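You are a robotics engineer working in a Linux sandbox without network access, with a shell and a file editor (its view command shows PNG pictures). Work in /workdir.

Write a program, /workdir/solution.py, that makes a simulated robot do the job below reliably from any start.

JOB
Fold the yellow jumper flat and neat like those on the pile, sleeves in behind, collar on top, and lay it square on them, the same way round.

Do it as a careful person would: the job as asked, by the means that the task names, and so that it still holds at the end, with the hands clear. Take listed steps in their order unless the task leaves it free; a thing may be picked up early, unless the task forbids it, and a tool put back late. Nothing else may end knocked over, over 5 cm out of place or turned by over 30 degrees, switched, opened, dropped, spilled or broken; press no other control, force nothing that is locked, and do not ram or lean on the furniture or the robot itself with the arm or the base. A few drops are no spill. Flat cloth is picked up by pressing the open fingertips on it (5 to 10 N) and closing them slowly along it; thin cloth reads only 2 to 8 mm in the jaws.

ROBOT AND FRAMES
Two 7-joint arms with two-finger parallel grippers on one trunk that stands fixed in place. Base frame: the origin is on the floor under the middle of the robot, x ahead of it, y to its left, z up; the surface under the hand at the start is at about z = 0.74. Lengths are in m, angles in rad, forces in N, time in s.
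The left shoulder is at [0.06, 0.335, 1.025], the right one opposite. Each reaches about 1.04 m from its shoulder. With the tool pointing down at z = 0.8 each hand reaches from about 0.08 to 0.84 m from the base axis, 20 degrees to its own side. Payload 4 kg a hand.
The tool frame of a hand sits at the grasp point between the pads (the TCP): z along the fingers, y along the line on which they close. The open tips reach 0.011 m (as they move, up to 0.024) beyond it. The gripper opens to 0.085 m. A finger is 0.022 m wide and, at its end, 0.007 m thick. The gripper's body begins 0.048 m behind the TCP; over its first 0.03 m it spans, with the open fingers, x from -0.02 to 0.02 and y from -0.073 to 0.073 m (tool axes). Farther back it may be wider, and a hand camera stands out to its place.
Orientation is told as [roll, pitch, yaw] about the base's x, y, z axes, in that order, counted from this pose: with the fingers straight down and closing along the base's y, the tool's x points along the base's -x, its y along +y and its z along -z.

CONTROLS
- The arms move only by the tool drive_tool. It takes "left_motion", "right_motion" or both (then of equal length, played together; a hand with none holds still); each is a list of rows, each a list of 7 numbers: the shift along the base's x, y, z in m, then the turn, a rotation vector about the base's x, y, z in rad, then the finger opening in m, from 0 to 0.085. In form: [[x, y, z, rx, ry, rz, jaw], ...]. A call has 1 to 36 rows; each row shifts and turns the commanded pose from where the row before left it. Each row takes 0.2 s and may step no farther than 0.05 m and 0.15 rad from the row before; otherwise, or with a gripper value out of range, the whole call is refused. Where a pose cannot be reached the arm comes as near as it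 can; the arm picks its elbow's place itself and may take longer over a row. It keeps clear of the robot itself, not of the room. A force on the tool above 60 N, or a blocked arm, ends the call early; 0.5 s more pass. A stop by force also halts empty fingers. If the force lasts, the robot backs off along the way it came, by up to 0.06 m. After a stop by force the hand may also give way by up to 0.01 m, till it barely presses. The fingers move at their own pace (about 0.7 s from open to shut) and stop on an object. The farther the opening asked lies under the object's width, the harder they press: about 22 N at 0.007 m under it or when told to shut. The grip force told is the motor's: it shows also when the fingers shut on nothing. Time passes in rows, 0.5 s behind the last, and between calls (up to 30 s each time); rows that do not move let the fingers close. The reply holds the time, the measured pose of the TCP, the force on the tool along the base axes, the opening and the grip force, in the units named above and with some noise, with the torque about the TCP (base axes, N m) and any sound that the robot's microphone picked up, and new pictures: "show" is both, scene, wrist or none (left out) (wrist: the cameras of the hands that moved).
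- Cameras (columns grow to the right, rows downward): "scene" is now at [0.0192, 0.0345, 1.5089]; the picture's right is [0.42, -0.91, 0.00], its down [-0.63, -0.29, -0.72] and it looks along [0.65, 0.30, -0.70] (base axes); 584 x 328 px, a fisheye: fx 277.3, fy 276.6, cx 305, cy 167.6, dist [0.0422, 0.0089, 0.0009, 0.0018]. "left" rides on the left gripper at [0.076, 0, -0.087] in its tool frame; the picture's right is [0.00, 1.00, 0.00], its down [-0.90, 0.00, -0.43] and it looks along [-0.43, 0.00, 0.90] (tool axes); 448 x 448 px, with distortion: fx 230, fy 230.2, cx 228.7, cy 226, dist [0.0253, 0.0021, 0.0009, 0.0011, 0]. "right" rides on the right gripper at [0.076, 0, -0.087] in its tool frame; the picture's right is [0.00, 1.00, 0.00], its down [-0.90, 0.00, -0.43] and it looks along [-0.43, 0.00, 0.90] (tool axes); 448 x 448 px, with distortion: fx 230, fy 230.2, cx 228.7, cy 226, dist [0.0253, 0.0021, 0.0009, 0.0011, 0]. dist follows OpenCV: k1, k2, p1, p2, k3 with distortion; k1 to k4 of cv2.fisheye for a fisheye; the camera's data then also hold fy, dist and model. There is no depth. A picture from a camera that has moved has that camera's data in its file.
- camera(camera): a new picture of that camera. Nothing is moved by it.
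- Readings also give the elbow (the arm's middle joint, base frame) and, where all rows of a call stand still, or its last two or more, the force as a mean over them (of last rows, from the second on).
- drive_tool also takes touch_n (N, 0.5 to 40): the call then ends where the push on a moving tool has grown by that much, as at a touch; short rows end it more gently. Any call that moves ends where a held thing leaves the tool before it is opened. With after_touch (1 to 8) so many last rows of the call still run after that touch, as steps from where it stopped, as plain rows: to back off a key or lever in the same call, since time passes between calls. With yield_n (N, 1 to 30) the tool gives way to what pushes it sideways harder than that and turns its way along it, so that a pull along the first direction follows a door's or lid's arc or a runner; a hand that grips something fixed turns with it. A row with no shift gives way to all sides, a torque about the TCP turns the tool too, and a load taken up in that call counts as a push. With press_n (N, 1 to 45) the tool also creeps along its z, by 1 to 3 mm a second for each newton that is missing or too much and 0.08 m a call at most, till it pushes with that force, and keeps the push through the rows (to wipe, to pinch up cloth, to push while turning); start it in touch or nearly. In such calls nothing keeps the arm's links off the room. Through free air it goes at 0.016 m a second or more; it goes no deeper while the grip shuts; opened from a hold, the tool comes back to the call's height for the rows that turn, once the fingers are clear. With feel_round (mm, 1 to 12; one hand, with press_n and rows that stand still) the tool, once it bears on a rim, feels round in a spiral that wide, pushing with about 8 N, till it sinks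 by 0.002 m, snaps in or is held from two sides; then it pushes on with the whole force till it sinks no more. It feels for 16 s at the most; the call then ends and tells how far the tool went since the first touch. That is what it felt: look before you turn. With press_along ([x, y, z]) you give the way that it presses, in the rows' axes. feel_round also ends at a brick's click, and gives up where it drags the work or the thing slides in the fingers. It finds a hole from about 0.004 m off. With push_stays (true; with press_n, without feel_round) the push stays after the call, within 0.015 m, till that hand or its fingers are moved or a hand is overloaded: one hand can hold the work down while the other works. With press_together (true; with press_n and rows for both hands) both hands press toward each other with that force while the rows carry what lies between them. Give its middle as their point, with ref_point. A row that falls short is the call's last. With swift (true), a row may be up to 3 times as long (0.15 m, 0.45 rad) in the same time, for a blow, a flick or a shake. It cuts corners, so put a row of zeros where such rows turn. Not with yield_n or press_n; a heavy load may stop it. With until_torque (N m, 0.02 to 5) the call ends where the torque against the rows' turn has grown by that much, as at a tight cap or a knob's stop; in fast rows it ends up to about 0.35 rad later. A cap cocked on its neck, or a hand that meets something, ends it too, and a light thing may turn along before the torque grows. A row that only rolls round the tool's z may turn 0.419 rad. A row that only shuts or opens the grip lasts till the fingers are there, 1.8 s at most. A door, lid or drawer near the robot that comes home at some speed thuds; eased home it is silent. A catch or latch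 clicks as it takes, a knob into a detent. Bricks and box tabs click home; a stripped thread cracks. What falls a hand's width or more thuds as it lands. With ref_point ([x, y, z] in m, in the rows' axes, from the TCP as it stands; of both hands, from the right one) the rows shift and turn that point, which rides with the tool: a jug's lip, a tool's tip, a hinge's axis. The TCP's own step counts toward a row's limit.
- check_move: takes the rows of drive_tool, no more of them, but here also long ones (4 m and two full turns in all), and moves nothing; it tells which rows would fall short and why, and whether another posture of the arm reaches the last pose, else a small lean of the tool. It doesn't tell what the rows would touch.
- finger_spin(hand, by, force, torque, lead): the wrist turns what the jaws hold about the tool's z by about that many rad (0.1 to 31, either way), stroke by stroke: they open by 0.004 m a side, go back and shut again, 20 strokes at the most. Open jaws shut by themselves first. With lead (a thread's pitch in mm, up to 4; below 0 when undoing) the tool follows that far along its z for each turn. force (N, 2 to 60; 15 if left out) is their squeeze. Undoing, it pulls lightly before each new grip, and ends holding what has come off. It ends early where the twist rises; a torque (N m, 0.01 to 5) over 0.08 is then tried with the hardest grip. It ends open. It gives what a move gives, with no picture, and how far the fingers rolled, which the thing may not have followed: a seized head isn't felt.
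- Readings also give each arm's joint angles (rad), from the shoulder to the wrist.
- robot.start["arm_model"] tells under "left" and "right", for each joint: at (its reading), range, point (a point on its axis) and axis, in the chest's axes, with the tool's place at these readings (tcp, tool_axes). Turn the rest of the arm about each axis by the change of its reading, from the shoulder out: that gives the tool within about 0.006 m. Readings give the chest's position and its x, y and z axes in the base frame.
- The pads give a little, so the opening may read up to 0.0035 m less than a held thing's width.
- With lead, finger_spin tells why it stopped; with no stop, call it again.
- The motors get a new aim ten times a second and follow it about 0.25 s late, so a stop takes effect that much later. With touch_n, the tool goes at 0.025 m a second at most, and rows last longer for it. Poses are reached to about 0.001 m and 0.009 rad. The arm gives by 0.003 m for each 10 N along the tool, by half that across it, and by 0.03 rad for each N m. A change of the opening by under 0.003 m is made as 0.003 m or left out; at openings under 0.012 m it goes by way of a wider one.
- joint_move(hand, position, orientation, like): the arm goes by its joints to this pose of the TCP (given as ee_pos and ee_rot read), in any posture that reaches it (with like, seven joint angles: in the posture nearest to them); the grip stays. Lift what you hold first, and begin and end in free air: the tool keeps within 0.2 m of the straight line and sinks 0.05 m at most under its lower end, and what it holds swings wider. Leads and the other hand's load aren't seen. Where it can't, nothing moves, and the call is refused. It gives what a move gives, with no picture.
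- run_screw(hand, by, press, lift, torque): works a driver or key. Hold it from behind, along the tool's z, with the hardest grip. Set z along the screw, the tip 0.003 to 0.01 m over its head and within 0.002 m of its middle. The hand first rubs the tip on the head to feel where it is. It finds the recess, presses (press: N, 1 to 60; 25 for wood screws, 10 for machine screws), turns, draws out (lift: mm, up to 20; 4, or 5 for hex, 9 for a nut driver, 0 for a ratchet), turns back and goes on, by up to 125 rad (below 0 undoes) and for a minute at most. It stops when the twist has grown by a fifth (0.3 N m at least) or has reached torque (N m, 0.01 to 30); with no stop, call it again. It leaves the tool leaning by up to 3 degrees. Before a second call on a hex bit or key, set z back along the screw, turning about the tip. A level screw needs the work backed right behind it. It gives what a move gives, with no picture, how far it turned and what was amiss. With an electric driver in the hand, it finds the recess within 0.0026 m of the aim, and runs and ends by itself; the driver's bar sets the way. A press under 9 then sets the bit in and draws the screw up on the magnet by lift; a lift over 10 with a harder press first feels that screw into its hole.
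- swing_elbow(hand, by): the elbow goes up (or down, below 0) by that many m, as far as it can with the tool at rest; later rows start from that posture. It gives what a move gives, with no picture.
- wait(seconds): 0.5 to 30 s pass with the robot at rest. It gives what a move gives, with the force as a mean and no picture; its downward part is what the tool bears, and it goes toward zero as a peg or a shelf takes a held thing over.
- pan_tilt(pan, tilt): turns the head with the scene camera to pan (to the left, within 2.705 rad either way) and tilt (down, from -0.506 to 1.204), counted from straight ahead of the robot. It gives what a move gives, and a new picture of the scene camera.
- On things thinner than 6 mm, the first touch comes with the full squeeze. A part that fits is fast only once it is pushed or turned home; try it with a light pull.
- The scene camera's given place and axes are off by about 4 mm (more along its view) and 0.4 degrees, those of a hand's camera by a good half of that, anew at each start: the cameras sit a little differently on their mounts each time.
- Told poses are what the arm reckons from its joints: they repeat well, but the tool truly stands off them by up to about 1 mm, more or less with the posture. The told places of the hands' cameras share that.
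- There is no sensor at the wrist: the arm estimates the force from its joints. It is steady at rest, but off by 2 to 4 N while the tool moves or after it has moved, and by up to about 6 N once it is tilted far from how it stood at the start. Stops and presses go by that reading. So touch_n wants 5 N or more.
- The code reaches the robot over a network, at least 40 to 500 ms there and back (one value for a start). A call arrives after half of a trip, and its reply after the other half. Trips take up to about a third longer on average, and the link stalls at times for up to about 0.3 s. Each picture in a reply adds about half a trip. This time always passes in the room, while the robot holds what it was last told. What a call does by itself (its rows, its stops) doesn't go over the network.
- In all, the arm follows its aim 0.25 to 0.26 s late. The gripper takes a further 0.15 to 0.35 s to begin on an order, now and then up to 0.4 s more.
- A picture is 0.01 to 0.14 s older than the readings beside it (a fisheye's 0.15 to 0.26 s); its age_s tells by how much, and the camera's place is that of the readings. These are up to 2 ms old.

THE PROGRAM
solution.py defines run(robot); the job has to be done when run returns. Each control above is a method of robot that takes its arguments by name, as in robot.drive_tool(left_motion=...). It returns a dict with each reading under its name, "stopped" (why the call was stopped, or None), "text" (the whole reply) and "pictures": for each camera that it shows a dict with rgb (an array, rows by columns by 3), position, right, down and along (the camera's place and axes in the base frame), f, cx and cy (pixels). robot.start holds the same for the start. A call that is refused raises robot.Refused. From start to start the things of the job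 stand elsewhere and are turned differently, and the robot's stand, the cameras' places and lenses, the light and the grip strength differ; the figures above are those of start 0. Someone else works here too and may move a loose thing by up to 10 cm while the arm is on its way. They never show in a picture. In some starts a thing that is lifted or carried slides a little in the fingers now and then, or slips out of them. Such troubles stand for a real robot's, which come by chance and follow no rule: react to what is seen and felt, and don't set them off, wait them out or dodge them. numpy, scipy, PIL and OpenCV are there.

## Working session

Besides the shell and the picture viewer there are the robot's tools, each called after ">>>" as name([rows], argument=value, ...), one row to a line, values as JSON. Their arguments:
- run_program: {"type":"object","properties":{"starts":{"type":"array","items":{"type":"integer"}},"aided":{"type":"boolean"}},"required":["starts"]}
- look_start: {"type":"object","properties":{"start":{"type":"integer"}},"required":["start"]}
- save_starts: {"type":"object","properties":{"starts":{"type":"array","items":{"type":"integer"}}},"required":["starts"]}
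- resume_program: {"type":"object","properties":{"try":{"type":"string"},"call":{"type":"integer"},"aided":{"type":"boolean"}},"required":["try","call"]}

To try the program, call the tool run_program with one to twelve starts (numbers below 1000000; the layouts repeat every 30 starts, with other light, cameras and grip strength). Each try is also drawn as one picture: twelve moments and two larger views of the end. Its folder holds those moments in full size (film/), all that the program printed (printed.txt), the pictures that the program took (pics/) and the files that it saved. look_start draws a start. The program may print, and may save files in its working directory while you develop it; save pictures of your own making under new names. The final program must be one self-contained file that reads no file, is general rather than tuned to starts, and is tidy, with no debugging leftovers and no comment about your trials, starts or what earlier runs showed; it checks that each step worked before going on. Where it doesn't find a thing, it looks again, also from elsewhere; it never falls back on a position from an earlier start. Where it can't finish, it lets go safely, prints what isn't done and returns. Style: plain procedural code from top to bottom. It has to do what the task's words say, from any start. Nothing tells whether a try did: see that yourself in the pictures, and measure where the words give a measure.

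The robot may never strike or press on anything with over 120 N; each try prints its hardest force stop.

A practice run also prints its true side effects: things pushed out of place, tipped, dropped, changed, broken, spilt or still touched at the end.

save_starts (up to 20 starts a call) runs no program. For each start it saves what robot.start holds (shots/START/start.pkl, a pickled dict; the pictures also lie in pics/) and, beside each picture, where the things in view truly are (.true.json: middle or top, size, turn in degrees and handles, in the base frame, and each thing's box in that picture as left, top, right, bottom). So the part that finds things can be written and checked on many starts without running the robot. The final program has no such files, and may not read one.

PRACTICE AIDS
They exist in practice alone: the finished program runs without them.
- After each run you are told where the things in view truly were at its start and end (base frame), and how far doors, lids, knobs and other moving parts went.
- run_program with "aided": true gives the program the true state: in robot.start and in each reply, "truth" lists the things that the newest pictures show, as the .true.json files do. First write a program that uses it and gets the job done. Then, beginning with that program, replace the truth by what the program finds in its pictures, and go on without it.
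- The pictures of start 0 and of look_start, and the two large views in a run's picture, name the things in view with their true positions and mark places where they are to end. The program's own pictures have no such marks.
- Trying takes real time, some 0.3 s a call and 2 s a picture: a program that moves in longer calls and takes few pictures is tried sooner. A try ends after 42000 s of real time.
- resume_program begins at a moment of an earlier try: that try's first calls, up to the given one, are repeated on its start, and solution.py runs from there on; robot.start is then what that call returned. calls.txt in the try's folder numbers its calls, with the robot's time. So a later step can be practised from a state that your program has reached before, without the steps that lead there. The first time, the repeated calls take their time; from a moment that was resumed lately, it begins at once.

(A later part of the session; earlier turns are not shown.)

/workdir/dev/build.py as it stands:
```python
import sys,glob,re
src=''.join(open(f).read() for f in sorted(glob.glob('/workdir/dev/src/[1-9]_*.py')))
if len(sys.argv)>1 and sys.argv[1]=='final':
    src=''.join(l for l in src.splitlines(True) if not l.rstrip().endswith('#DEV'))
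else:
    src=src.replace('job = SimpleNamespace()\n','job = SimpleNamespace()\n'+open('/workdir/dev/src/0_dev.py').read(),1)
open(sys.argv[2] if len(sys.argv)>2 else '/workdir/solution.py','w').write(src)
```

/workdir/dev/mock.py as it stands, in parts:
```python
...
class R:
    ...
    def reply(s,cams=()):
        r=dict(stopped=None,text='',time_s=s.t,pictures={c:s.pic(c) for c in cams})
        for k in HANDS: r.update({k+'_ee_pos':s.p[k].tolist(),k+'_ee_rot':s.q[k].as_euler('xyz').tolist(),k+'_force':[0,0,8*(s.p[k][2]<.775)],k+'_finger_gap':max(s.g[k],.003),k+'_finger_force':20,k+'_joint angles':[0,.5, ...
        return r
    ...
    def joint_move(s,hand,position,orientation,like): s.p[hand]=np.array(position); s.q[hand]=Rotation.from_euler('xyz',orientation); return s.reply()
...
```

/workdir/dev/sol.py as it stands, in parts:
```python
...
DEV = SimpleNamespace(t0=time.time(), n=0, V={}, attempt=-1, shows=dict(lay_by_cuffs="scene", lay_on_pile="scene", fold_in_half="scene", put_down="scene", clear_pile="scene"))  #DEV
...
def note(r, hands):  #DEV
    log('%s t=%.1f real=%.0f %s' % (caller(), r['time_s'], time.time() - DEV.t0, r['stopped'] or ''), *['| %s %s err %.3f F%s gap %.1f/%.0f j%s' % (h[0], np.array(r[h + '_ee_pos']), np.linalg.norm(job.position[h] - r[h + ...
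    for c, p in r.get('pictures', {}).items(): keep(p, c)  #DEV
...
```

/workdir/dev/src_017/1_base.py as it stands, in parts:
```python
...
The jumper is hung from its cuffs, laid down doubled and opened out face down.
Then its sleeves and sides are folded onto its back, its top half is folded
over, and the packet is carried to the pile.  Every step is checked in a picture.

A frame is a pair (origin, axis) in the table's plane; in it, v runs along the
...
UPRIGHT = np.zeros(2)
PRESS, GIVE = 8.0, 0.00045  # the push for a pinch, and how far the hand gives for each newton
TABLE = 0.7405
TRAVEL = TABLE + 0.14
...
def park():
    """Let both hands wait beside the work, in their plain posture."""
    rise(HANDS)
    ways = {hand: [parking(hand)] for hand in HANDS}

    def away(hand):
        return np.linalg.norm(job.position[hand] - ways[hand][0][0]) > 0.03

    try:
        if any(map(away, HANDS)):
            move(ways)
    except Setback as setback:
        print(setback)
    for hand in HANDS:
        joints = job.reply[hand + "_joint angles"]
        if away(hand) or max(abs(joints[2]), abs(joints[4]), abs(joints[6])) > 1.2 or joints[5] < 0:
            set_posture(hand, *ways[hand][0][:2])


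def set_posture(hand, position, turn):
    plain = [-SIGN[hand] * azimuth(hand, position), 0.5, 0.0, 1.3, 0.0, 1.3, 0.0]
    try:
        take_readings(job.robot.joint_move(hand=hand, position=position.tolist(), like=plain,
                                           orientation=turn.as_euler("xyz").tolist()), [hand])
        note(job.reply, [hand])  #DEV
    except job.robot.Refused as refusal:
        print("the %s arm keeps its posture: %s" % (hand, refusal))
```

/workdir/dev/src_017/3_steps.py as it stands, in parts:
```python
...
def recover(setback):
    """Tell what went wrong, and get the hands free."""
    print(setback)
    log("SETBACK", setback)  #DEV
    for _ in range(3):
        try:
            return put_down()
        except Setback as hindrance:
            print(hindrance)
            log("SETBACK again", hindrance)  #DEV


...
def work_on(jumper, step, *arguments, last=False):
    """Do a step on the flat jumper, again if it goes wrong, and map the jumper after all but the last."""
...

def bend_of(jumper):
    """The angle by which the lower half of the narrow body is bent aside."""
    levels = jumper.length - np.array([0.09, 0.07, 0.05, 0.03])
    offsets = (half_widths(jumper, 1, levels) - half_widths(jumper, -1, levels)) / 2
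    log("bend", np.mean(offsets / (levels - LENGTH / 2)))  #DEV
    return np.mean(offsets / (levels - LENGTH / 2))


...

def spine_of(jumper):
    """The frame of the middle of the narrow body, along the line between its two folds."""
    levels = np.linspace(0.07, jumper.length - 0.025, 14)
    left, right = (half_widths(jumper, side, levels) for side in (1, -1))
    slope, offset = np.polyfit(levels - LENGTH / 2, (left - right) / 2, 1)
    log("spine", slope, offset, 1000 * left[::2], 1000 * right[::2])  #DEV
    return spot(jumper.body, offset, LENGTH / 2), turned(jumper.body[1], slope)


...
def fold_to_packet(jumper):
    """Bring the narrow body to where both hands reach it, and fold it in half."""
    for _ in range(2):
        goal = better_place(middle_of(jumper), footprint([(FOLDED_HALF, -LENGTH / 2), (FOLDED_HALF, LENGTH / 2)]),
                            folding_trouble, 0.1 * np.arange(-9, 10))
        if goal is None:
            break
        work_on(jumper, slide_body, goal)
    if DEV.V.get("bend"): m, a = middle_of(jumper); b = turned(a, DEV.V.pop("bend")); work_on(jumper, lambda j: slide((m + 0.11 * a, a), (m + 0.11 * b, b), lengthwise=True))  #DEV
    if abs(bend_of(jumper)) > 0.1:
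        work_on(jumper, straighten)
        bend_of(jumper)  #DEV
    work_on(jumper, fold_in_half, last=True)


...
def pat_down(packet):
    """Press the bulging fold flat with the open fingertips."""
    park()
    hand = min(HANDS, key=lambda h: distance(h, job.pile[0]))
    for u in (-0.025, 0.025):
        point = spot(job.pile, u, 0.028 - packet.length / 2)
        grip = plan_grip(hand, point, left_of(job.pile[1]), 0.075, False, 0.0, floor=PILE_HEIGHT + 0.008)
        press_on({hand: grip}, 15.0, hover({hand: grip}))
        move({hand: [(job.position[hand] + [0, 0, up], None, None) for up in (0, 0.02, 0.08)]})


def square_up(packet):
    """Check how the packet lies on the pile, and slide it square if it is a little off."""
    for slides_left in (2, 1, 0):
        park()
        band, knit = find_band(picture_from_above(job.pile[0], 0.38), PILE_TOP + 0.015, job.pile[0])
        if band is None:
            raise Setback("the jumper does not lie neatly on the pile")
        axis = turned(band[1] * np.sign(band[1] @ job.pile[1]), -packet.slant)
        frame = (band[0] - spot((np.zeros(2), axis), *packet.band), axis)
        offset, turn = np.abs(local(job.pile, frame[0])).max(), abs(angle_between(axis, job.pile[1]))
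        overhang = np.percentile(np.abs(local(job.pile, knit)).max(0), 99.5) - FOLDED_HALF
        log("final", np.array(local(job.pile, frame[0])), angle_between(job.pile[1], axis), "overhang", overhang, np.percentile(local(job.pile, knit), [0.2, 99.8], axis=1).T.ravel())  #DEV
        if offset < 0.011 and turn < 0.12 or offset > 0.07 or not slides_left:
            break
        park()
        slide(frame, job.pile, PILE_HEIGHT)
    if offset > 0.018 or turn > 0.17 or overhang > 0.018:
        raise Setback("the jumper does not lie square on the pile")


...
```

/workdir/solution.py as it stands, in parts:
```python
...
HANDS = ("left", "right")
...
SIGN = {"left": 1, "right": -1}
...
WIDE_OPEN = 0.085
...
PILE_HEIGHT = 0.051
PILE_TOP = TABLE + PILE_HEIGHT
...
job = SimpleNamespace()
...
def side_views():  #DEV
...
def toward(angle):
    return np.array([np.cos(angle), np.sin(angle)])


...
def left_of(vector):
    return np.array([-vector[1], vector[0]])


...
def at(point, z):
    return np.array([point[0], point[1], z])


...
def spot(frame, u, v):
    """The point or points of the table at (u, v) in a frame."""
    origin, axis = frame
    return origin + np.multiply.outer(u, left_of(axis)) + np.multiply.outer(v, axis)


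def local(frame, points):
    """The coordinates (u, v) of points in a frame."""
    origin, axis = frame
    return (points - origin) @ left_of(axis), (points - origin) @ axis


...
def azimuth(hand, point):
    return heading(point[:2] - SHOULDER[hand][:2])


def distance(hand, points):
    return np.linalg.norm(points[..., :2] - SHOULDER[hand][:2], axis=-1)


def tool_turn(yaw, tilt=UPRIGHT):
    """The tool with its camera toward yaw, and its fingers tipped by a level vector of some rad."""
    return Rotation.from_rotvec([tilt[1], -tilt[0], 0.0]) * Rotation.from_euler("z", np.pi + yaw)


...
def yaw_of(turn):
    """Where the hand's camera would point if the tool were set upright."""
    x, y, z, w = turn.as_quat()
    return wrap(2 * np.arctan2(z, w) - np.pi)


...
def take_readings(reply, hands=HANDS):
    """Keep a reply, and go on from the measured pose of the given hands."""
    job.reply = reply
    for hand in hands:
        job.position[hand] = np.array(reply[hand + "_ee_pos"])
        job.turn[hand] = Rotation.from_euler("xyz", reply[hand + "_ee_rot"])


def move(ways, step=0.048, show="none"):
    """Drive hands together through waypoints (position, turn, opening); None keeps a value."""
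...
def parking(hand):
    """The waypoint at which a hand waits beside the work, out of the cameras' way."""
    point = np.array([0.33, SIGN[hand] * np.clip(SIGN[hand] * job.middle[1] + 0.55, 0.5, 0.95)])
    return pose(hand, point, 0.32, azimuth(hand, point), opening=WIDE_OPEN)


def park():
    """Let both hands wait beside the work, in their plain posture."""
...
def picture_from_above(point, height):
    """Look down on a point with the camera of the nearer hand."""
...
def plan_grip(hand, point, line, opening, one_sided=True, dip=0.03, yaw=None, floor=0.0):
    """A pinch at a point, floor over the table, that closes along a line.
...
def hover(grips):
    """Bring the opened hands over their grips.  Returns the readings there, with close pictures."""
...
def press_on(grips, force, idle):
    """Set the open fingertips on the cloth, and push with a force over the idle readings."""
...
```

```bash
cd /workdir/dev; cat > pp.py <<'EOF'
#!/usr/bin/env python3
# pp.py start 'python list of pats' : builds a probe solution.py for resume
import sys,re,subprocess
subprocess.run(['python3','/workdir/dev/build.py'])
log=open(f'/workdir/runs/017_start{sys.argv[1]}/log.txt').read().split('\n')
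b=[float(x) for x in re.findall(r'-?\d+\.\d*',[l for l in log if l.startswith('pile')][-1])]
open('/workdir/solution.py','a').write(f'''

def run(robot):
    job.robot, job.position, job.turn, job.end_yaw, job.over_pile = robot, {{}}, {{}}, {{}}, False
    job.opening = {{hand: WIDE_OPEN for hand in HANDS}}
    take_readings(robot.start)
    job.pile = (np.array({b[:2]}), np.array({b[2:4]})); job.middle = np.array([0.6, 0.08])
    hand = min(HANDS, key=lambda h: distance(h, job.pile[0]))
    def tell(label):
        picture_from_above(job.pile[0], 0.3)
        for t in job.reply["truth"]:
            if t["name"] == "yellow jumper": print(label, "top %.1f mid %.1f" % (1000 * (t["top_z"] - PILE_TOP), 1000 * (t["centre"][2] - PILE_TOP)), 1000 * np.array(local(job.pile, np.array(t["centre"][:2]))))
    tell("begin")
    for u, v, lengthwise, force, du, dv in {sys.argv[2]}:
        point = spot(job.pile, u, v)
        grip = plan_grip(hand, point, job.pile[1] if lengthwise else left_of(job.pile[1]), 0.075, False, 0.0, floor=PILE_HEIGHT + 0.008)
        press_on({{hand: grip}}, force, hover({{hand: grip}}))
        if du or dv: move({{hand: [(job.position[hand] + at(spot(job.pile, du, dv) - job.pile[0], 0), None, None)]}}, step=0.01)
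        move({{hand: [(job.position[hand] + [0, 0, up], None, None) for up in (0, 0.02, 0.08)]}})
        tell(str((u, v, lengthwise, force, du, dv)))
    park(); side_views()
''')
EOF
python3 pp.py 169 "[(-0.025,-0.058,0,15,0,0),(0.025,-0.058,0,15,0,0),(-0.025,-0.02,0,15,0,0),(0.025,-0.02,0,15,0,0),(-0.06,-0.03,1,15,0,0),(0.06,-0.03,1,15,0,0),(-0.03,-0.03,1,15,0,0),(0.03,-0.03,1,15,0,0),(0,-0.03,1,15,0,0)]"; tail -22 ../solution.py | head -8
```

```text
VARIANTS = {18: dict(drop=1), 10: dict(bend=0.25), 19: dict(bend=-0.25)}  #DEV


def run(robot):
    job.robot, job.position, job.turn, job.end_yaw, job.over_pile = robot, {}, {}, {}, False
    job.opening = {hand: WIDE_OPEN for hand in HANDS}
    take_readings(robot.start)
    job.pile = (np.array([0.495, -0.378]), np.array([0.999, -0.039])); job.middle = np.array([0.6, 0.08])
```

>>> resume_program(try="017_start169", call=185, aided=true)

```text
start 169: the program ran to its end; ended at 552 s after 58 calls; force stops 0; side effects: none; picture: runs/018_start169/film.png
truly, at the start (base frame, m): yellow jumper middle [0.503, -0.039, 0.764], its own corners (two of the hem, then the upper outer ends) [[0.53, 0.055, 0.745], [0.579, -0.136, 0.743], [0.522, -0.084, 0.749], [0.449, -0.036, 0.743]], the middle of its top edge [0.572, -0.024, 0.741], 20% lying open; folded yellow jumper middle [0.496, -0.381, 0.778], turned -93.0 degrees; folded yellow jumper middle [0.505, -0.374, 0.753], turned -95.0 degrees
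truly, at the end (base frame, m): yellow jumper middle [0.475, -0.388, 0.805], its own corners (two of the hem, then the upper outer ends) [[0.522, -0.436, 0.801], [0.526, -0.355, 0.799], [0.476, -0.459, 0.803], [0.517, -0.334, 0.805]], the middle of its top edge [0.577, -0.393, 0.796], 23% lying open; folded yellow jumper middle [0.496, -0.381, 0.778], turned -93.0 degrees; folded yellow jumper middle [0.505, -0.374, 0.753], turned -95.0 degrees; scarf middle [0.508, -0.8, 0.803], its own corners [[0.737, -0.907, 0.803], [0.743, -0.719, 0.803], [0.284, -0.699, 0.803], [0.278, -0.887, 0.803]], 100% lying open
begin top 51.5 mid 16.5 [-11.691 -17.553]
(-0.025, -0.058, 0, 15, 0, 0) top 45.5 mid 14.5 [-11.73  -18.552]
(0.025, -0.058, 0, 15, 0, 0) top 47.5 mid 14.5 [-11.73  -18.552]
(-0.025, -0.02, 0, 15, 0, 0) top 44.5 mid 14.5 [-11.73  -18.552]
(0.025, -0.02, 0, 15, 0, 0) top 45.5 mid 14.5 [-10.731 -18.591]
(-0.06, -0.03, 1, 15, 0, 0) top 43.5 mid 13.5 [-11.73  -18.552]
(0.06, -0.03, 1, 15, 0, 0) top 43.5 mid 13.5 [-10.731 -18.591]
(-0.03, -0.03, 1, 15, 0, 0) top 43.5 mid 13.5 [-10.731 -18.591]
(0.03, -0.03, 1, 15, 0, 0) top 44.5 mid 13.5 [-10.77 -19.59]
(0, -0.03, 1, 15, 0, 0) top 45.5 mid 13.5 [-10.77 -19.59]
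a hand did not get where it was sent
```

```bash
cd /workdir/dev; python3 pp.py 169 "[(-0.025,-0.058,0,15,0,0.012),(0.025,-0.058,0,15,0,0.012),(-0.025,-0.03,0,10,-0.008,0.008),(0.025,-0.03,0,10,0.008,0.008),(-0.025,-0.05,0,3,0,0.05),(0.025,-0.05,0,3,0,0.05),(-0.06,-0.03,1,15,0,0)]"
```

```text
(no output)
```

>>> resume_program(try="017_start169", call=185, aided=true)

```text
start 169: the program ran to its end; ended at 535 s after 56 calls; force stops 0; side effects: none; picture: runs/019_start169/film.png
truly, at the start (base frame, m): yellow jumper middle [0.503, -0.039, 0.764], its own corners (two of the hem, then the upper outer ends) [[0.53, 0.055, 0.745], [0.579, -0.136, 0.743], [0.522, -0.084, 0.749], [0.449, -0.036, 0.743]], the middle of its top edge [0.572, -0.024, 0.741], 20% lying open; folded yellow jumper middle [0.496, -0.381, 0.778], turned -93.0 degrees; folded yellow jumper middle [0.505, -0.374, 0.753], turned -95.0 degrees
truly, at the end (base frame, m): yellow jumper middle [0.549, -0.395, 0.805], its own corners (two of the hem, then the upper outer ends) [[0.589, -0.447, 0.805], [0.604, -0.366, 0.799], [0.543, -0.464, 0.803], [0.598, -0.344, 0.808]], the middle of its top edge [0.641, -0.419, 0.779], 22% lying open; folded yellow jumper middle [0.532, -0.381, 0.778], turned -91.0 degrees; folded yellow jumper middle [0.54, -0.374, 0.753], turned -94.0 degrees; scarf middle [0.508, -0.8, 0.803], its own corners [[0.737, -0.907, 0.803], [0.743, -0.719, 0.803], [0.284, -0.699, 0.803], [0.278, -0.887, 0.803]], 100% lying open
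begin top 51.5 mid 16.5 [-11.691 -17.553]
(-0.025, -0.058, 0, 15, 0, 0.012) top 47.5 mid 15.5 [-12.612 -15.516]
(0.025, -0.058, 0, 15, 0, 0.012) top 50.5 mid 14.5 [-10.575 -14.595]
(-0.025, -0.03, 0, 10, -0.008, 0.008) top 43.5 mid 14.5 [-11.535 -13.557]
(0.025, -0.03, 0, 10, 0.008, 0.008) top 45.5 mid 14.5 [-10.497 -12.597]
(-0.025, -0.05, 0, 3, 0, 0.05) top 44.5 mid 14.5 [-9.015 25.365]
(0.025, -0.05, 0, 3, 0, 0.05) top 45.5 mid 14.5 [-13.761  57.567]
(-0.06, -0.03, 1, 15, 0, 0) top 42.5 mid 13.5 [-14.877  54.609]
a hand did not get where it was sent
```

```bash
cd /workdir/dev; python3 pp.py 169 "[(-0.025,-0.058,0,15,0,0),(0.025,-0.058,0,15,0,0),(0.055,-0.02,1,15,0,0),(-0.055,-0.02,1,15,0,0),(0.055,-0.02,1,25,0,0),(-0.055,-0.02,1,25,0,0)]"
```

```text
(no output)
```

>>> resume_program(try="017_start169", call=185, aided=true)

```text
start 169: the program ran to its end; ended at 530 s after 42 calls; force stops 0; side effects: none; picture: runs/020_start169/film.png
truly, at the start (base frame, m): yellow jumper middle [0.503, -0.039, 0.764], its own corners (two of the hem, then the upper outer ends) [[0.53, 0.055, 0.745], [0.579, -0.136, 0.743], [0.522, -0.084, 0.749], [0.449, -0.036, 0.743]], the middle of its top edge [0.572, -0.024, 0.741], 20% lying open; folded yellow jumper middle [0.496, -0.381, 0.778], turned -93.0 degrees; folded yellow jumper middle [0.505, -0.374, 0.753], turned -95.0 degrees
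truly, at the end (base frame, m): yellow jumper middle [0.475, -0.389, 0.805], its own corners (two of the hem, then the upper outer ends) [[0.522, -0.436, 0.801], [0.527, -0.355, 0.8], [0.476, -0.459, 0.804], [0.516, -0.334, 0.804]], the middle of its top edge [0.577, -0.393, 0.796], 23% lying open; folded yellow jumper middle [0.496, -0.381, 0.778], turned -93.0 degrees; folded yellow jumper middle [0.505, -0.374, 0.753], turned -95.0 degrees; scarf middle [0.508, -0.8, 0.803], its own corners [[0.737, -0.907, 0.803], [0.743, -0.719, 0.803], [0.284, -0.699, 0.803], [0.278, -0.887, 0.803]], 100% lying open
begin top 51.5 mid 16.5 [-11.691 -17.553]
(-0.025, -0.058, 0, 15, 0, 0) top 45.5 mid 14.5 [-11.73  -18.552]
(0.025, -0.058, 0, 15, 0, 0) top 47.5 mid 14.5 [-11.73  -18.552]
(0.055, -0.02, 1, 15, 0, 0) top 47.5 mid 14.5 [-10.77 -19.59]
(-0.055, -0.02, 1, 15, 0, 0) top 44.5 mid 14.5 [-10.77 -19.59]
(0.055, -0.02, 1, 25, 0, 0) top 45.5 mid 14.5 [-10.77 -19.59]
(-0.055, -0.02, 1, 25, 0, 0) top 44.5 mid 13.5 [-11.769 -19.551]
a hand did not get where it was sent
```

```bash
cd /workdir/dev; cat > pq.py <<'EOF'
#!/usr/bin/env python3
import sys,subprocess
subprocess.run(['python3','/workdir/dev/build.py'])
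open('/workdir/solution.py','a').write(f'''

def run(robot):
    job.robot, job.position, job.turn, job.end_yaw, job.over_pile = robot, {{}}, {{}}, {{}}, False
    job.opening = {{hand: WIDE_OPEN for hand in HANDS}}
    take_readings(robot.start)
    job.middle = np.array([0.63, 0.08]); hand = "right"
    position, turn, _ = parking(hand)
    print(np.round(job.reply[hand + "_joint angles"], 2))
    for start, end in {sys.argv[1]}:
        move({{hand: [(position + start[:3], tool_turn(yaw_of(turn), start[3] * toward(yaw_of(turn))), None)]}})
        before = np.round(job.reply[hand + "_joint angles"], 1)
        goal = position + end
        plain = [-SIGN[hand] * azimuth(hand, goal), 0.5, 0.0, 1.3, 0.0, 1.3, 0.0]
        try:
            take_readings(robot.joint_move(hand=hand, position=goal.tolist(), like=plain, orientation=turn.as_euler("xyz").tolist()), [hand])
            print(start, end, before, "OK", np.round(job.reply[hand + "_joint angles"], 1), job.reply["time_s"]); return
        except robot.Refused as r: print(start, end, before, r)
''')
EOF
python3 pq.py "[([0,0,0,0],[0,0,0]),([0,0,0,0],[0.1,0,0.1]),([0,0,0,0],[0.2,0,0]),([0,0,0,0],[0.2,-0.1,0.15]),([0.15,0,0,0],[0,0,0]),([0.2,0,0.1,0.8],[0,0,0])]"
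```

```text
(no output)
```

>>> resume_program(try="017_start171", call=149, aided=true)

```text
start 171: the program ran to its end; ended at 395 s after 2 calls; force stops 0; side effects: none; picture: runs/021_start171/film.png
truly, at the start (base frame, m): yellow jumper middle [0.48, 0.013, 0.764], its own corners (two of the hem, then the upper outer ends) [[0.52, 0.103, 0.745], [0.542, -0.094, 0.743], [0.492, -0.034, 0.749], [0.427, 0.023, 0.743]], the middle of its top edge [0.55, 0.019, 0.741], 20% lying open; folded yellow jumper middle [0.439, -0.401, 0.778], turned -93.0 degrees; folded yellow jumper middle [0.448, -0.393, 0.753], turned -95.0 degrees
truly, at the end (base frame, m): yellow jumper middle [0.617, 0.082, 0.759], its own corners (two of the hem, then the upper outer ends) [[0.668, 0.042, 0.754], [0.657, 0.117, 0.758], [0.661, 0.045, 0.755], [0.677, 0.091, 0.752]], the middle of its top edge [0.719, 0.062, 0.747], 19% lying open; folded yellow jumper middle [0.439, -0.401, 0.778], turned -93.0 degrees; folded yellow jumper middle [0.448, -0.393, 0.753], turned -95.0 degrees; scarf middle [0.508, -0.8, 0.803], its own corners [[0.737, -0.907, 0.803], [0.743, -0.719, 0.803], [0.284, -0.699, 0.803], [0.278, -0.887, 0.803]], 100% lying open
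[ 0.78  0.4   1.83  1.81  2.76 -1.45 -2.56]
[0, 0, 0, 0] [0, 0, 0] [ 0.8  0.4  1.9  1.8  2.7 -1.5 -2.5] OK [-1.   0.1 -0.5  1.8  0.   1.3 -0. ] 394.9
```

```bash
cd /workdir/dev; sed -i 's/^        move({{hand: \[(position + start/        if any(start): move({{hand: [(position + start/' pq.py; python3 pq.py "[([0,0,0,0],[0,0,0]),([0,0,0,0],[0.06,0,0.04]),([0,0,0,0],[0.12,0,0]),([0,0,0,0],[0.06,0,0.12]),([0,0,0,0],[0.12,0,0.12]),([0.15,0,0,0],[0,0,0])]"; tail -12 ../solution.py
```

```text
    job.middle = np.array([0.63, 0.08]); hand = "right"
    position, turn, _ = parking(hand)
    print(np.round(job.reply[hand + "_joint angles"], 2))
    for start, end in [([0,0,0,0],[0,0,0]),([0,0,0,0],[0.06,0,0.04]),([0,0,0,0],[0.12,0,0]),([0,0,0,0],[0.06,0,0.12]),([0,0,0,0],[0.12,0,0.12]),([0.15,0,0,0],[0,0,0])]:
        if any(start): move({hand: [(position + start[:3], tool_turn(yaw_of(turn), start[3] * toward(yaw_of(turn))), None)]})
        before = np.round(job.reply[hand + "_joint angles"], 1)
        goal = position + end
        plain = [-SIGN[hand] * azimuth(hand, goal), 0.5, 0.0, 1.3, 0.0, 1.3, 0.0]
        try:
            take_readings(robot.joint_move(hand=hand, position=goal.tolist(), like=plain, orientation=turn.as_euler("xyz").tolist()), [hand])
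            print(start, end, before, "OK", np.round(job.reply[hand + "_joint angles"], 1), job.reply["time_s"]); return
        except robot.Refused as r: print(start, end, before, r)
```

>>> resume_program(try="017_start171", call=149, aided=true)

```text
start 171: the program ran to its end; ended at 394 s after 2 calls; force stops 0; side effects: none; picture: runs/022_start171/film.png
truly, at the start (base frame, m): yellow jumper middle [0.48, 0.013, 0.764], its own corners (two of the hem, then the upper outer ends) [[0.52, 0.103, 0.745], [0.542, -0.094, 0.743], [0.492, -0.034, 0.749], [0.427, 0.023, 0.743]], the middle of its top edge [0.55, 0.019, 0.741], 20% lying open; folded yellow jumper middle [0.439, -0.401, 0.778], turned -93.0 degrees; folded yellow jumper middle [0.448, -0.393, 0.753], turned -95.0 degrees
truly, at the end (base frame, m): yellow jumper middle [0.617, 0.082, 0.759], its own corners (two of the hem, then the upper outer ends) [[0.668, 0.042, 0.754], [0.657, 0.117, 0.758], [0.661, 0.045, 0.755], [0.677, 0.091, 0.752]], the middle of its top edge [0.719, 0.062, 0.747], 19% lying open; folded yellow jumper middle [0.439, -0.401, 0.778], turned -93.0 degrees; folded yellow jumper middle [0.448, -0.393, 0.753], turned -95.0 degrees; scarf middle [0.508, -0.8, 0.803], its own corners [[0.737, -0.907, 0.803], [0.743, -0.719, 0.803], [0.284, -0.699, 0.803], [0.278, -0.887, 0.803]], 100% lying open
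[ 0.78  0.4   1.83  1.81  2.76 -1.45 -2.56]
[0, 0, 0, 0] [0, 0, 0] [ 0.8  0.4  1.8  1.8  2.8 -1.4 -2.6] it found no way there; nothing moved
[0, 0, 0, 0] [0.06, 0, 0.04] [ 0.8  0.4  1.8  1.8  2.8 -1.4 -2.6] OK [-0.8  0.2 -0.4  1.5  0.1  1.5 -0.1] 394.4
```

```bash
cd /workdir/dev; python3 - <<'EOF'
import re
def edit(p,pairs):
    s=open(p).read()
    for a,b in pairs:
        assert s.count(a)==1,(s.count(a),a); s=s.replace(a,b)
    open(p,'w').write(s)
s=open('src/3_steps.py').read()
a=s.index('def bend_of(jumper):'); b=s.index('def spine_of(jumper):')
s=s[:a]+s[b:]
a=s.index('    if DEV.V.get("bend")'); b=s.index('    work_on(jumper, fold_in_half, last=True)')
s=s[:a]+s[b:]
open('src/3_steps.py','w').write(s)
edit('src/3_steps.py',[
('''    """Press the bulging fold flat with the open fingertips."""
    park()
    hand = min(HANDS, key=lambda h: distance(h, job.pile[0]))
    for u in (-0.025, 0.025):
        point = spot(job.pile, u, 0.028 - packet.length / 2)
        grip = plan_grip(hand, point, left_of(job.pile[1]), 0.075, False, 0.0, floor=PILE_HEIGHT + 0.008)
        press_on({hand: grip}, 15.0, hover({hand: grip}))
''','''    """Press the bulging fold and the sides flat with the open fingertips."""
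    park()
    hand, axis = min(HANDS, key=lambda h: distance(h, job.pile[0])), job.pile[1]
    pats = [(u, 0.028 - packet.length / 2, left_of(axis)) for u in (-0.025, 0.025)]
    pats += [(u, -0.02, axis) for u in (0.055, -0.055)]
    for u, v, line in pats:
        grip = plan_grip(hand, spot(job.pile, u, v), line, 0.075, False, 0.0, floor=PILE_HEIGHT + 0.008)
        press_on({hand: grip}, PAT, hover({hand: grip}))
'''),
('''        if offset < 0.011 and turn < 0.12 or offset > 0.07 or not slides_left:
''','''        # A long slide would take the pile along.
        if offset < 0.011 and turn < 0.12 or offset > 0.035 or not slides_left:
'''),
('''    print(setback)
    log("SETBACK", setback)''','''    print("Setback:", setback)
    log("SETBACK", setback)'''),
('''            print(hindrance)
''','''            print("While letting go:", hindrance)
'''),
])
edit('src/1_base.py',[
('''PRESS, GIVE = 8.0, 0.00045  # the push for a pinch, and how far the hand gives for each newton
''','''PRESS, PAT = 8.0, 15.0  # the pushes for a pinch and for flattening a fold, in N
GIVE = 0.00045  # how far the hand gives for each newton
'''),
('''    except Setback as setback:
        print(setback)
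''','''    except Setback as setback:
        print("While parking:", setback)
'''),
('''def set_posture(hand, position, turn):
    plain = [-SIGN[hand] * azimuth(hand, position), 0.5, 0.0, 1.3, 0.0, 1.3, 0.0]
    try:
        take_readings(job.robot.joint_move(hand=hand, position=position.tolist(), like=plain,
                                           orientation=turn.as_euler("xyz").tolist()), [hand])
        note(job.reply, [hand])  #DEV
    except job.robot.Refused as refusal:
        print("the %s arm keeps its posture: %s" % (hand, refusal))
''','''def set_posture(hand, position, turn):
    """Unwind an arm to its plain posture, at a pose or as near to it as a way is found."""
    plain = [-SIGN[hand] * azimuth(hand, position), 0.5, 0.0, 1.3, 0.0, 1.3, 0.0]
    for ahead, up in ((0, 0), (0.06, 0.04), (0.12, 0), (0.06, 0.12), (0.12, 0.12)):
        try:
            reply = job.robot.joint_move(hand=hand, position=(position + [ahead, 0, up]).tolist(), like=plain,
                                         orientation=turn.as_euler("xyz").tolist())
        except job.robot.Refused:
            continue
        take_readings(reply, [hand])
        note(job.reply, [hand])  #DEV
        return
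    print("The %s arm keeps its posture." % hand)
'''),
('''Then its sleeves and sides are folded onto its back, its top half is folded
over, and the packet is carried to the pile.  Every step is checked in a picture.
''','''Then its sides and sleeves are folded onto its back, its top half is folded
over, and the packet is carried to the pile and patted flat.  The steps are
checked in pictures and by the fingers' opening, and done again if they failed.
'''),
])
open('src/4_var.py','w').write('VARIANTS = {}  #DEV\n')
EOF
python3 build.py dev /workdir/dev/sol.py; timeout 500 python3 mock.py 3 14 25 5 2>&1 | tail -14; python3 build.py final; cd ..; grep -n -i "DEV\|log(\|note(\|truth\|open(" solution.py; awk 'length>120' solution.py; wc -l solution.py; python3 - <<'EOF'
import ast,builtins
src=open('/workdir/solution.py').read(); t=ast.parse(src)
defs={n.name for n in t.body if isinstance(n,(ast.FunctionDef,ast.ClassDef))}
top={x.id for n in t.body if isinstance(n,ast.Assign) for tg in n.targets for x in ast.walk(tg) if isinstance(x,ast.Name)}
imp={(a.asname or a.name) for n in t.body if isinstance(n,(ast.Import,ast.ImportFrom)) for a in n.names}
used={x.id for x in ast.walk(t) if isinstance(x,ast.Name) and isinstance(x.ctx,ast.Load)}
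print('unused',(defs|top|imp)-used)
for f in t.body:
    if isinstance(f,ast.FunctionDef):
        st={x.id for x in ast.walk(f) if isinstance(x,ast.Name) and not isinstance(x.ctx,ast.Load)}|{a.arg for x in ast.walk(f) if isinstance(x,ast.arguments) for a in x.args+x.kwonlyargs+[y for y in (x.vararg,x.kwarg) if y]}|{x.name for x in ast.walk(f) if isinstance(x,(ast.FunctionDef,ast.ExceptHandler)) and x.name}
        ld={x.id for x in ast.walk(f) if isinstance(x,ast.Name) and isinstance(x.ctx,ast.Load)}
        und=ld-st-defs-top-imp-set(dir(builtins)); un=st-ld-{f.name,'_'}
        if und or un: print(f.name,'undefined',und,'unused',un)
EOF
```

```text
The jumper lies folded on the pile.
real 14
3 t 390 held 102 far {} near {'open_by_cuffs.press_on pile': -0.006, 'open_by_cuffs.close_on pile': -0.006, 'slide2': 0.23, 'slide3': 0.24, 'pat_down.press_on pile': -0.012, 'pat_down pile': -0.012}
The jumper lies folded on the pile.
real 27
14 t 330 held 104 far {'fold_in_half.hover': 0.731, 'pat_down.hover': 0.736} near {'slide0': 0.13, 'pat_down.press_on pile': -0.012, 'pat_down pile': -0.012}
The jumper lies folded on the pile.
real 39
25 t 326 held 102 far {} near {'slide0': 0.03, 'pat_down.press_on pile': -0.012, 'pat_down pile': -0.012}
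The jumper lies folded on the pile.
real 52
5 t 327 held 105 far {'fold_in_half.hover': 0.731} near {'slide0': 0.14, 'pat_down.press_on pile': -0.012, 'pat_down pile': -0.012}
1417 solution.py
unused {'run'}
yaw_of undefined set() unused {'x', 'y'}
find_piles undefined set() unused {'share'}
```

```bash
cd /workdir; cp -r dev/src dev/src_023; cp solution.py dev/final_023.py; md5sum solution.py
```

```text
9e8a5af719f456c617aea1af707a61f4  solution.py
```

>>> run_program(starts=[180,182,184,187,189,191,194,196,200,205,207,209])

```text
start 180: the program ran to its end; ended at 628 s after 237 calls; force stops 0; side effects: none; picture: runs/023_start180/film.png
truly, at the start (base frame, m): yellow jumper middle [0.524, 0.438, 0.764], its own corners (two of the hem, then the upper outer ends) [[0.544, 0.534, 0.745], [0.606, 0.346, 0.743], [0.545, 0.394, 0.749], [0.469, 0.437, 0.743]], the middle of its top edge [0.591, 0.458, 0.741], 20% lying open; folded yellow jumper middle [0.539, 0.082, 0.778], turned -74.0 degrees; folded yellow jumper middle [0.54, 0.104, 0.753], turned -76.0 degrees
truly, at the end (base frame, m): yellow jumper middle [0.526, 0.074, 0.804], its own corners (two of the hem, then the upper outer ends) [[0.59, 0.028, 0.806], [0.578, 0.129, 0.805], [0.587, 0.091, 0.796], [0.573, 0.124, 0.809]], the middle of its top edge [0.628, 0.111, 0.792], 24% lying open; scarf middle [0.558, -0.4, 0.803], its own corners [[0.786, -0.507, 0.803], [0.792, -0.319, 0.803], [0.334, -0.299, 0.803], [0.328, -0.487, 0.803]], 100% lying open
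While parking: a hand did not get where it was sent
The jumper lies folded on the pile.

start 182: the program ran to its end; ended at 526 s after 205 calls; force stops 0; side effects: none; picture: runs/023_start182/film.png
truly, at the start (base frame, m): yellow jumper middle [0.645, -0.057, 0.764], its own corners (two of the hem, then the upper outer ends) [[0.645, 0.041, 0.745], [0.745, -0.13, 0.743], [0.676, -0.096, 0.749], [0.592, -0.07, 0.743]], the middle of its top edge [0.707, -0.024, 0.741], 20% lying open; folded yellow jumper middle [0.63, -0.343, 0.778], turned -99.0 degrees; folded yellow jumper middle [0.637, -0.337, 0.753], turned -102.0 degrees
truly, at the end (base frame, m): yellow jumper middle [0.616, -0.34, 0.804], its own corners (two of the hem, then the upper outer ends) [[0.658, -0.396, 0.802], [0.677, -0.31, 0.803], [0.678, -0.368, 0.799], [0.679, -0.316, 0.8]], the middle of its top edge [0.723, -0.355, 0.791], 22% lying open; folded yellow jumper middle [0.63, -0.343, 0.778], turned -100.0 degrees
The jumper lies folded on the pile.

start 184: the program ran to its end; ended at 509 s after 203 calls; force stops 0; side effects: none; picture: runs/023_start184/film.png
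truly, at the start (base frame, m): yellow jumper middle [0.507, 0.177, 0.764], its own corners (two of the hem, then the upper outer ends) [[0.553, 0.263, 0.745], [0.561, 0.066, 0.743], [0.516, 0.128, 0.748], [0.454, 0.191, 0.743]], the middle of its top edge [0.577, 0.177, 0.741], 20% lying open; folded yellow jumper middle [0.536, -0.083, 0.778], turned -91.0 degrees; folded yellow jumper middle [0.544, -0.075, 0.753], turned -94.0 degrees
truly, at the end (base frame, m): yellow jumper middle [0.518, -0.077, 0.804], its own corners (two of the hem, then the upper outer ends) [[0.564, -0.14, 0.801], [0.569, -0.05, 0.799], [0.562, -0.089, 0.796], [0.582, -0.068, 0.796]], the middle of its top edge [0.622, -0.082, 0.794], 22% lying open; scarf middle [0.458, -0.65, 0.803], its own corners [[0.686, -0.757, 0.803], [0.692, -0.569, 0.803], [0.234, -0.549, 0.803], [0.228, -0.737, 0.803]], 100% lying open
The jumper lies folded on the pile.

start 187: the program ran to its end; ended at 504 s after 194 calls; force stops 0; side effects: none; picture: runs/023_start187/film.png
truly, at the start (base frame, m): yellow jumper middle [0.631, -0.039, 0.764], its own corners (two of the hem, then the upper outer ends) [[0.663, 0.053, 0.745], [0.701, -0.141, 0.743], [0.647, -0.086, 0.748], [0.577, -0.034, 0.743]], the middle of its top edge [0.7, -0.028, 0.741], 20% lying open; folded yellow jumper middle [0.595, -0.391, 0.778], turned -77.0 degrees; folded yellow jumper middle [0.596, -0.37, 0.753], turned -80.0 degrees
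truly, at the end (base frame, m): yellow jumper middle [0.579, -0.397, 0.805], its own corners (two of the hem, then the upper outer ends) [[0.653, -0.436, 0.797], [0.638, -0.345, 0.797], [0.627, -0.405, 0.794], [0.618, -0.356, 0.8]], the middle of its top edge [0.685, -0.378, 0.795], 22% lying open; folded yellow jumper middle [0.595, -0.391, 0.778], turned -77.0 degrees; folded yellow jumper middle [0.596, -0.37, 0.753], turned -80.0 degrees
The jumper lies folded on the pile.

start 189: the program ran to its end; ended at 527 s after 211 calls; force stops 0; side effects: none; picture: runs/023_start189/film.png
truly, at the start (base frame, m): yellow jumper middle [0.449, 0.488, 0.764], its own corners (two of the hem, then the upper outer ends) [[0.476, 0.582, 0.745], [0.524, 0.39, 0.743], [0.467, 0.442, 0.748], [0.394, 0.491, 0.743]], the middle of its top edge [0.517, 0.502, 0.741], 20% lying open; folded yellow jumper middle [0.374, 0.22, 0.778], turned -93.0 degrees; folded yellow jumper middle [0.382, 0.227, 0.753], turned -96.0 degrees
truly, at the end (base frame, m): yellow jumper middle [0.351, 0.226, 0.805], its own corners (two of the hem, then the upper outer ends) [[0.383, 0.154, 0.804], [0.396, 0.254, 0.8], [0.409, 0.176, 0.8], [0.368, 0.308, 0.804]], the middle of its top edge [0.455, 0.211, 0.793], 21% lying open; scarf middle [0.458, -0.35, 0.803], its own corners [[0.686, -0.457, 0.803], [0.692, -0.269, 0.803], [0.234, -0.249, 0.803], [0.228, -0.437, 0.803]], 100% lying open
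While parking: a hand did not get where it was sent
The jumper lies folded on the pile.

start 191: the program ran to its end; ended at 534 s after 207 calls; force stops 0; side effects: none; picture: runs/023_start191/film.png
truly, at the start (base frame, m): yellow jumper middle [0.514, 0.316, 0.764], its own corners (two of the hem, then the upper outer ends) [[0.565, 0.4, 0.745], [0.561, 0.202, 0.743], [0.52, 0.268, 0.749], [0.462, 0.333, 0.743]], the middle of its top edge [0.584, 0.312, 0.741], 20% lying open; folded yellow jumper middle [0.449, -0.005, 0.778], turned -91.0 degrees; folded yellow jumper middle [0.457, 0.003, 0.753], turned -93.0 degrees
truly, at the end (base frame, m): yellow jumper middle [0.433, -0.001, 0.805], its own corners (two of the hem, then the upper outer ends) [[0.483, -0.044, 0.8], [0.487, 0.033, 0.805], [0.487, -0.017, 0.796], [0.48, 0.048, 0.805]], the middle of its top edge [0.534, -0.002, 0.795], 22% lying open; scarf middle [0.508, -0.45, 0.803], its own corners [[0.736, -0.557, 0.803], [0.742, -0.369, 0.803], [0.284, -0.349, 0.803], [0.278, -0.537, 0.803]], 100% lying open
The jumper lies folded on the pile.

start 194: the program ran to its end; ended at 466 s after 188 calls; force stops 0; side effects: none; picture: runs/023_start194/film.png
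truly, at the start (base frame, m): yellow jumper middle [0.644, 0.158, 0.764], its own corners (two of the hem, then the upper outer ends) [[0.644, 0.06, 0.745], [0.544, 0.231, 0.743], [0.613, 0.197, 0.749], [0.697, 0.171, 0.743]], the middle of its top edge [0.582, 0.125, 0.741], 20% lying open; folded yellow jumper middle [0.74, 0.49, 0.778], turned 95.0 degrees; folded yellow jumper middle [0.737, 0.479, 0.753], turned 93.0 degrees; sealed box of size dots middle [0.27, 0.67, 0.77], turned 95.0 degrees
truly, at the end (base frame, m): yellow jumper middle [0.751, 0.479, 0.807], its own corners (two of the hem, then the upper outer ends) [[0.704, 0.535, 0.801], [0.704, 0.435, 0.808], [0.754, 0.547, 0.8], [0.702, 0.458, 0.797]], the middle of its top edge [0.653, 0.501, 0.794], 20% lying open; sealed box of size dots middle [0.27, 0.67, 0.77], turned 95.0 degrees
The jumper lies folded on the pile.

start 196: the program ran to its end; ended at 453 s after 188 calls; force stops 0; side effects: none; picture: runs/023_start196/film.png
truly, at the start (base frame, m): yellow jumper middle [0.529, -0.02, 0.764], its own corners (two of the hem, then the upper outer ends) [[0.529, 0.077, 0.745], [0.629, -0.093, 0.743], [0.56, -0.059, 0.749], [0.476, -0.033, 0.743]], the middle of its top edge [0.591, 0.012, 0.741], 20% lying open; folded yellow jumper middle [0.505, -0.406, 0.778], turned -87.0 degrees; folded yellow jumper middle [0.509, -0.397, 0.753], turned -89.0 degrees
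truly, at the end (base frame, m): yellow jumper middle [0.485, -0.411, 0.805], its own corners (two of the hem, then the upper outer ends) [[0.529, -0.467, 0.804], [0.539, -0.379, 0.804], [0.55, -0.413, 0.797], [0.521, -0.375, 0.803]], the middle of its top edge [0.592, -0.39, 0.793], 22% lying open; folded yellow jumper middle [0.505, -0.406, 0.778], turned -87.0 degrees; folded yellow jumper middle [0.509, -0.397, 0.753], turned -89.0 degrees
The jumper lies folded on the pile.

start 200: the program ran to its end; ended at 498 s after 202 calls; force stops 0; side effects: none; picture: runs/023_start200/film.png
truly, at the start (base frame, m): yellow jumper middle [0.52, 0.46, 0.764], its own corners (two of the hem, then the upper outer ends) [[0.521, 0.558, 0.745], [0.619, 0.386, 0.743], [0.55, 0.421, 0.748], [0.467, 0.448, 0.743]], the middle of its top edge [0.582, 0.492, 0.741], 20% lying open; folded yellow jumper middle [0.487, 0.026, 0.778], turned -55.0 degrees; folded yellow jumper middle [0.489, 0.042, 0.753], turned -58.0 degrees
truly, at the end (base frame, m): yellow jumper middle [0.479, 0.005, 0.804], its own corners (two of the hem, then the upper outer ends) [[0.538, -0.028, 0.804], [0.502, 0.059, 0.803], [0.546, 0.035, 0.797], [0.505, 0.078, 0.802]], the middle of its top edge [0.56, 0.078, 0.793], 23% lying open; scarf middle [0.458, -0.4, 0.803], its own corners [[0.686, -0.507, 0.803], [0.692, -0.319, 0.803], [0.234, -0.299, 0.803], [0.228, -0.487, 0.803]], 100% lying open
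While parking: a hand did not get where it was sent
The jumper lies folded on the pile.

start 205: the program ran to its end; ended at 496 s after 192 calls; force stops 0; side effects: none; picture: runs/023_start205/film.png
truly, at the start (base frame, m): yellow jumper middle [0.48, -0.194, 0.764], its own corners (two of the hem, then the upper outer ends) [[0.481, -0.097, 0.745], [0.579, -0.268, 0.743], [0.51, -0.233, 0.749], [0.427, -0.207, 0.743]], the middle of its top edge [0.542, -0.162, 0.741], 20% lying open; folded yellow jumper middle [0.536, -0.478, 0.778], turned -59.0 degrees; folded yellow jumper middle [0.535, -0.46, 0.753], turned -62.0 degrees
truly, at the end (base frame, m): yellow jumper middle [0.52, -0.486, 0.805], its own corners (two of the hem, then the upper outer ends) [[0.587, -0.49, 0.804], [0.545, -0.428, 0.8], [0.575, -0.477, 0.796], [0.505, -0.439, 0.808]], the middle of its top edge [0.605, -0.435, 0.796], 23% lying open; folded yellow jumper middle [0.536, -0.478, 0.778], turned -59.0 degrees; folded yellow jumper middle [0.535, -0.46, 0.753], turned -62.0 degrees; scarf middle [0.458, -0.95, 0.803], its own corners [[0.686, -1.057, 0.803], [0.692, -0.869, 0.803], [0.234, -0.849, 0.803], [0.228, -1.037, 0.803]], 100% lying open
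The jumper lies folded on the pile.

start 207: the program ran to its end; ended at 572 s after 207 calls; force stops 0; side effects: none; picture: runs/023_start207/film.png
truly, at the start (base frame, m): yellow jumper middle [0.515, 0.338, 0.764], its own corners (two of the hem, then the upper outer ends) [[0.556, 0.427, 0.745], [0.575, 0.23, 0.743], [0.527, 0.29, 0.749], [0.462, 0.349, 0.743]], the middle of its top edge [0.585, 0.342, 0.741], 20% lying open; folded yellow jumper middle [0.516, -0.029, 0.778], turned -86.0 degrees; folded yellow jumper middle [0.519, -0.019, 0.753], turned -88.0 degrees
truly, at the end (base frame, m): yellow jumper middle [0.5, -0.028, 0.804], its own corners (two of the hem, then the upper outer ends) [[0.542, -0.074, 0.8], [0.546, 0.011, 0.805], [0.55, -0.019, 0.796], [0.502, 0.006, 0.799]], the middle of its top edge [0.602, -0.008, 0.797], 23% lying open; scarf middle [0.508, -0.5, 0.803], its own corners [[0.736, -0.607, 0.803], [0.742, -0.419, 0.803], [0.284, -0.399, 0.803], [0.278, -0.587, 0.803]], 100% lying open
The jumper lies folded on the pile.

start 209: the program ran to its end; ended at 525 s after 201 calls; force stops 0; side effects: none; picture: runs/023_start209/film.png
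truly, at the start (base frame, m): yellow jumper middle [0.467, 0.406, 0.764], its own corners (two of the hem, then the upper outer ends) [[0.515, 0.491, 0.745], [0.516, 0.294, 0.743], [0.473, 0.358, 0.749], [0.414, 0.422, 0.743]], the middle of its top edge [0.536, 0.404, 0.741], 20% lying open; folded yellow jumper middle [0.553, -0.028, 0.778], turned -70.0 degrees; folded yellow jumper middle [0.553, -0.008, 0.753], turned -72.0 degrees
truly, at the end (base frame, m): yellow jumper middle [0.538, -0.028, 0.805], its own corners (two of the hem, then the upper outer ends) [[0.576, -0.024, 0.797], [0.577, 0.016, 0.801], [0.61, -0.048, 0.797], [0.53, 0.027, 0.804]], the middle of its top edge [0.627, 0.012, 0.804], 22% lying open; scarf middle [0.458, -0.45, 0.803], its own corners [[0.686, -0.557, 0.803], [0.692, -0.369, 0.803], [0.234, -0.349, 0.803], [0.228, -0.537, 0.803]], 100% lying open
The jumper lies folded on the pile.
```

```bash
cd /workdir; ls runs/023_start180 runs/023_start180/film; ls runs/023_start180/pics | tail -6; cat runs/023_start180/printed.txt; cat dev/cam.py | head -30; python3 -c "
from PIL import Image; print(Image.open('runs/023_start180/film.png').size)"
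```

```text
runs/023_start180:
calls.txt
film
film.png
pics
printed.txt
solution.py

runs/023_start180/film:
00_0s.png
01_38s.png
02_102s.png
03_144s.png
04_200s.png
05_291s.png
06_323s.png
07_387s.png
08_438s.png
09_491s.png
10_578s.png
11_628s.png
264_left.json
264_left.png
268_left.json
268_left.png
275_left.json
275_left.png
While parking: a hand did not get where it was sent
The jumper lies folded on the pile.
import numpy as np, cv2, json, pickle
def project(pic, P):
    P=np.asarray(P,float)-np.asarray(pic['position'])
    x,y,z=P@np.asarray(pic['right']),P@np.asarray(pic['down']),P@np.asarray(pic['along'])
    k=pic['dist']
    if pic['model']=='fisheye':
        r=np.hypot(x,y)+1e-12; t=np.arctan2(r,z); t2=t*t
        s=t*(1+t2*(k[0]+t2*(k[1]+t2*(k[2]+t2*k[3]))))/r
        u,v=x*s,y*s; bad=t>1.4
    else:
        bad=z<1e-3; z=np.maximum(z,1e-3); x,y=x/z,y/z; r2=x*x+y*y
        s=1+r2*(k[0]+r2*(k[1]+r2*k[4]))
        u=x*s+2*k[2]*x*y+k[3]*(r2+2*x*x); v=y*s+k[2]*(r2+2*y*y)+2*k[3]*x*y
        bad|=r2>4
    return np.stack([np.where(bad,-1e4,u*pic['f']+pic['cx']),np.where(bad,-1e4,v*pic['fy']+pic['cy'])],-1)
def ortho(pic,z,x0=0.1,x1=1.1,y0=-0.8,y1=1.1,res=0.002):
    xs=np.arange(x1,x0,-res); ys=np.arange(y1,y0,-res)
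    X,Y=np.meshgrid(xs,ys,indexing='ij')
    uv=project(pic,np.stack([X,Y,X*0+z],-1)).astype(np.float32)
    return cv2.remap(pic['rgb'],uv[...,0],uv[...,1],cv2.INTER_CUBIC)
def load(path):
    d=json.load(open(path.replace('.png','.json'))); d['rgb']=cv2.imread(path)[...,::-1].copy(); return d
def save(path,rgb): cv2.imwrite(path,np.ascontiguousarray(rgb[...,::-1]))
(1280, 1000)
```

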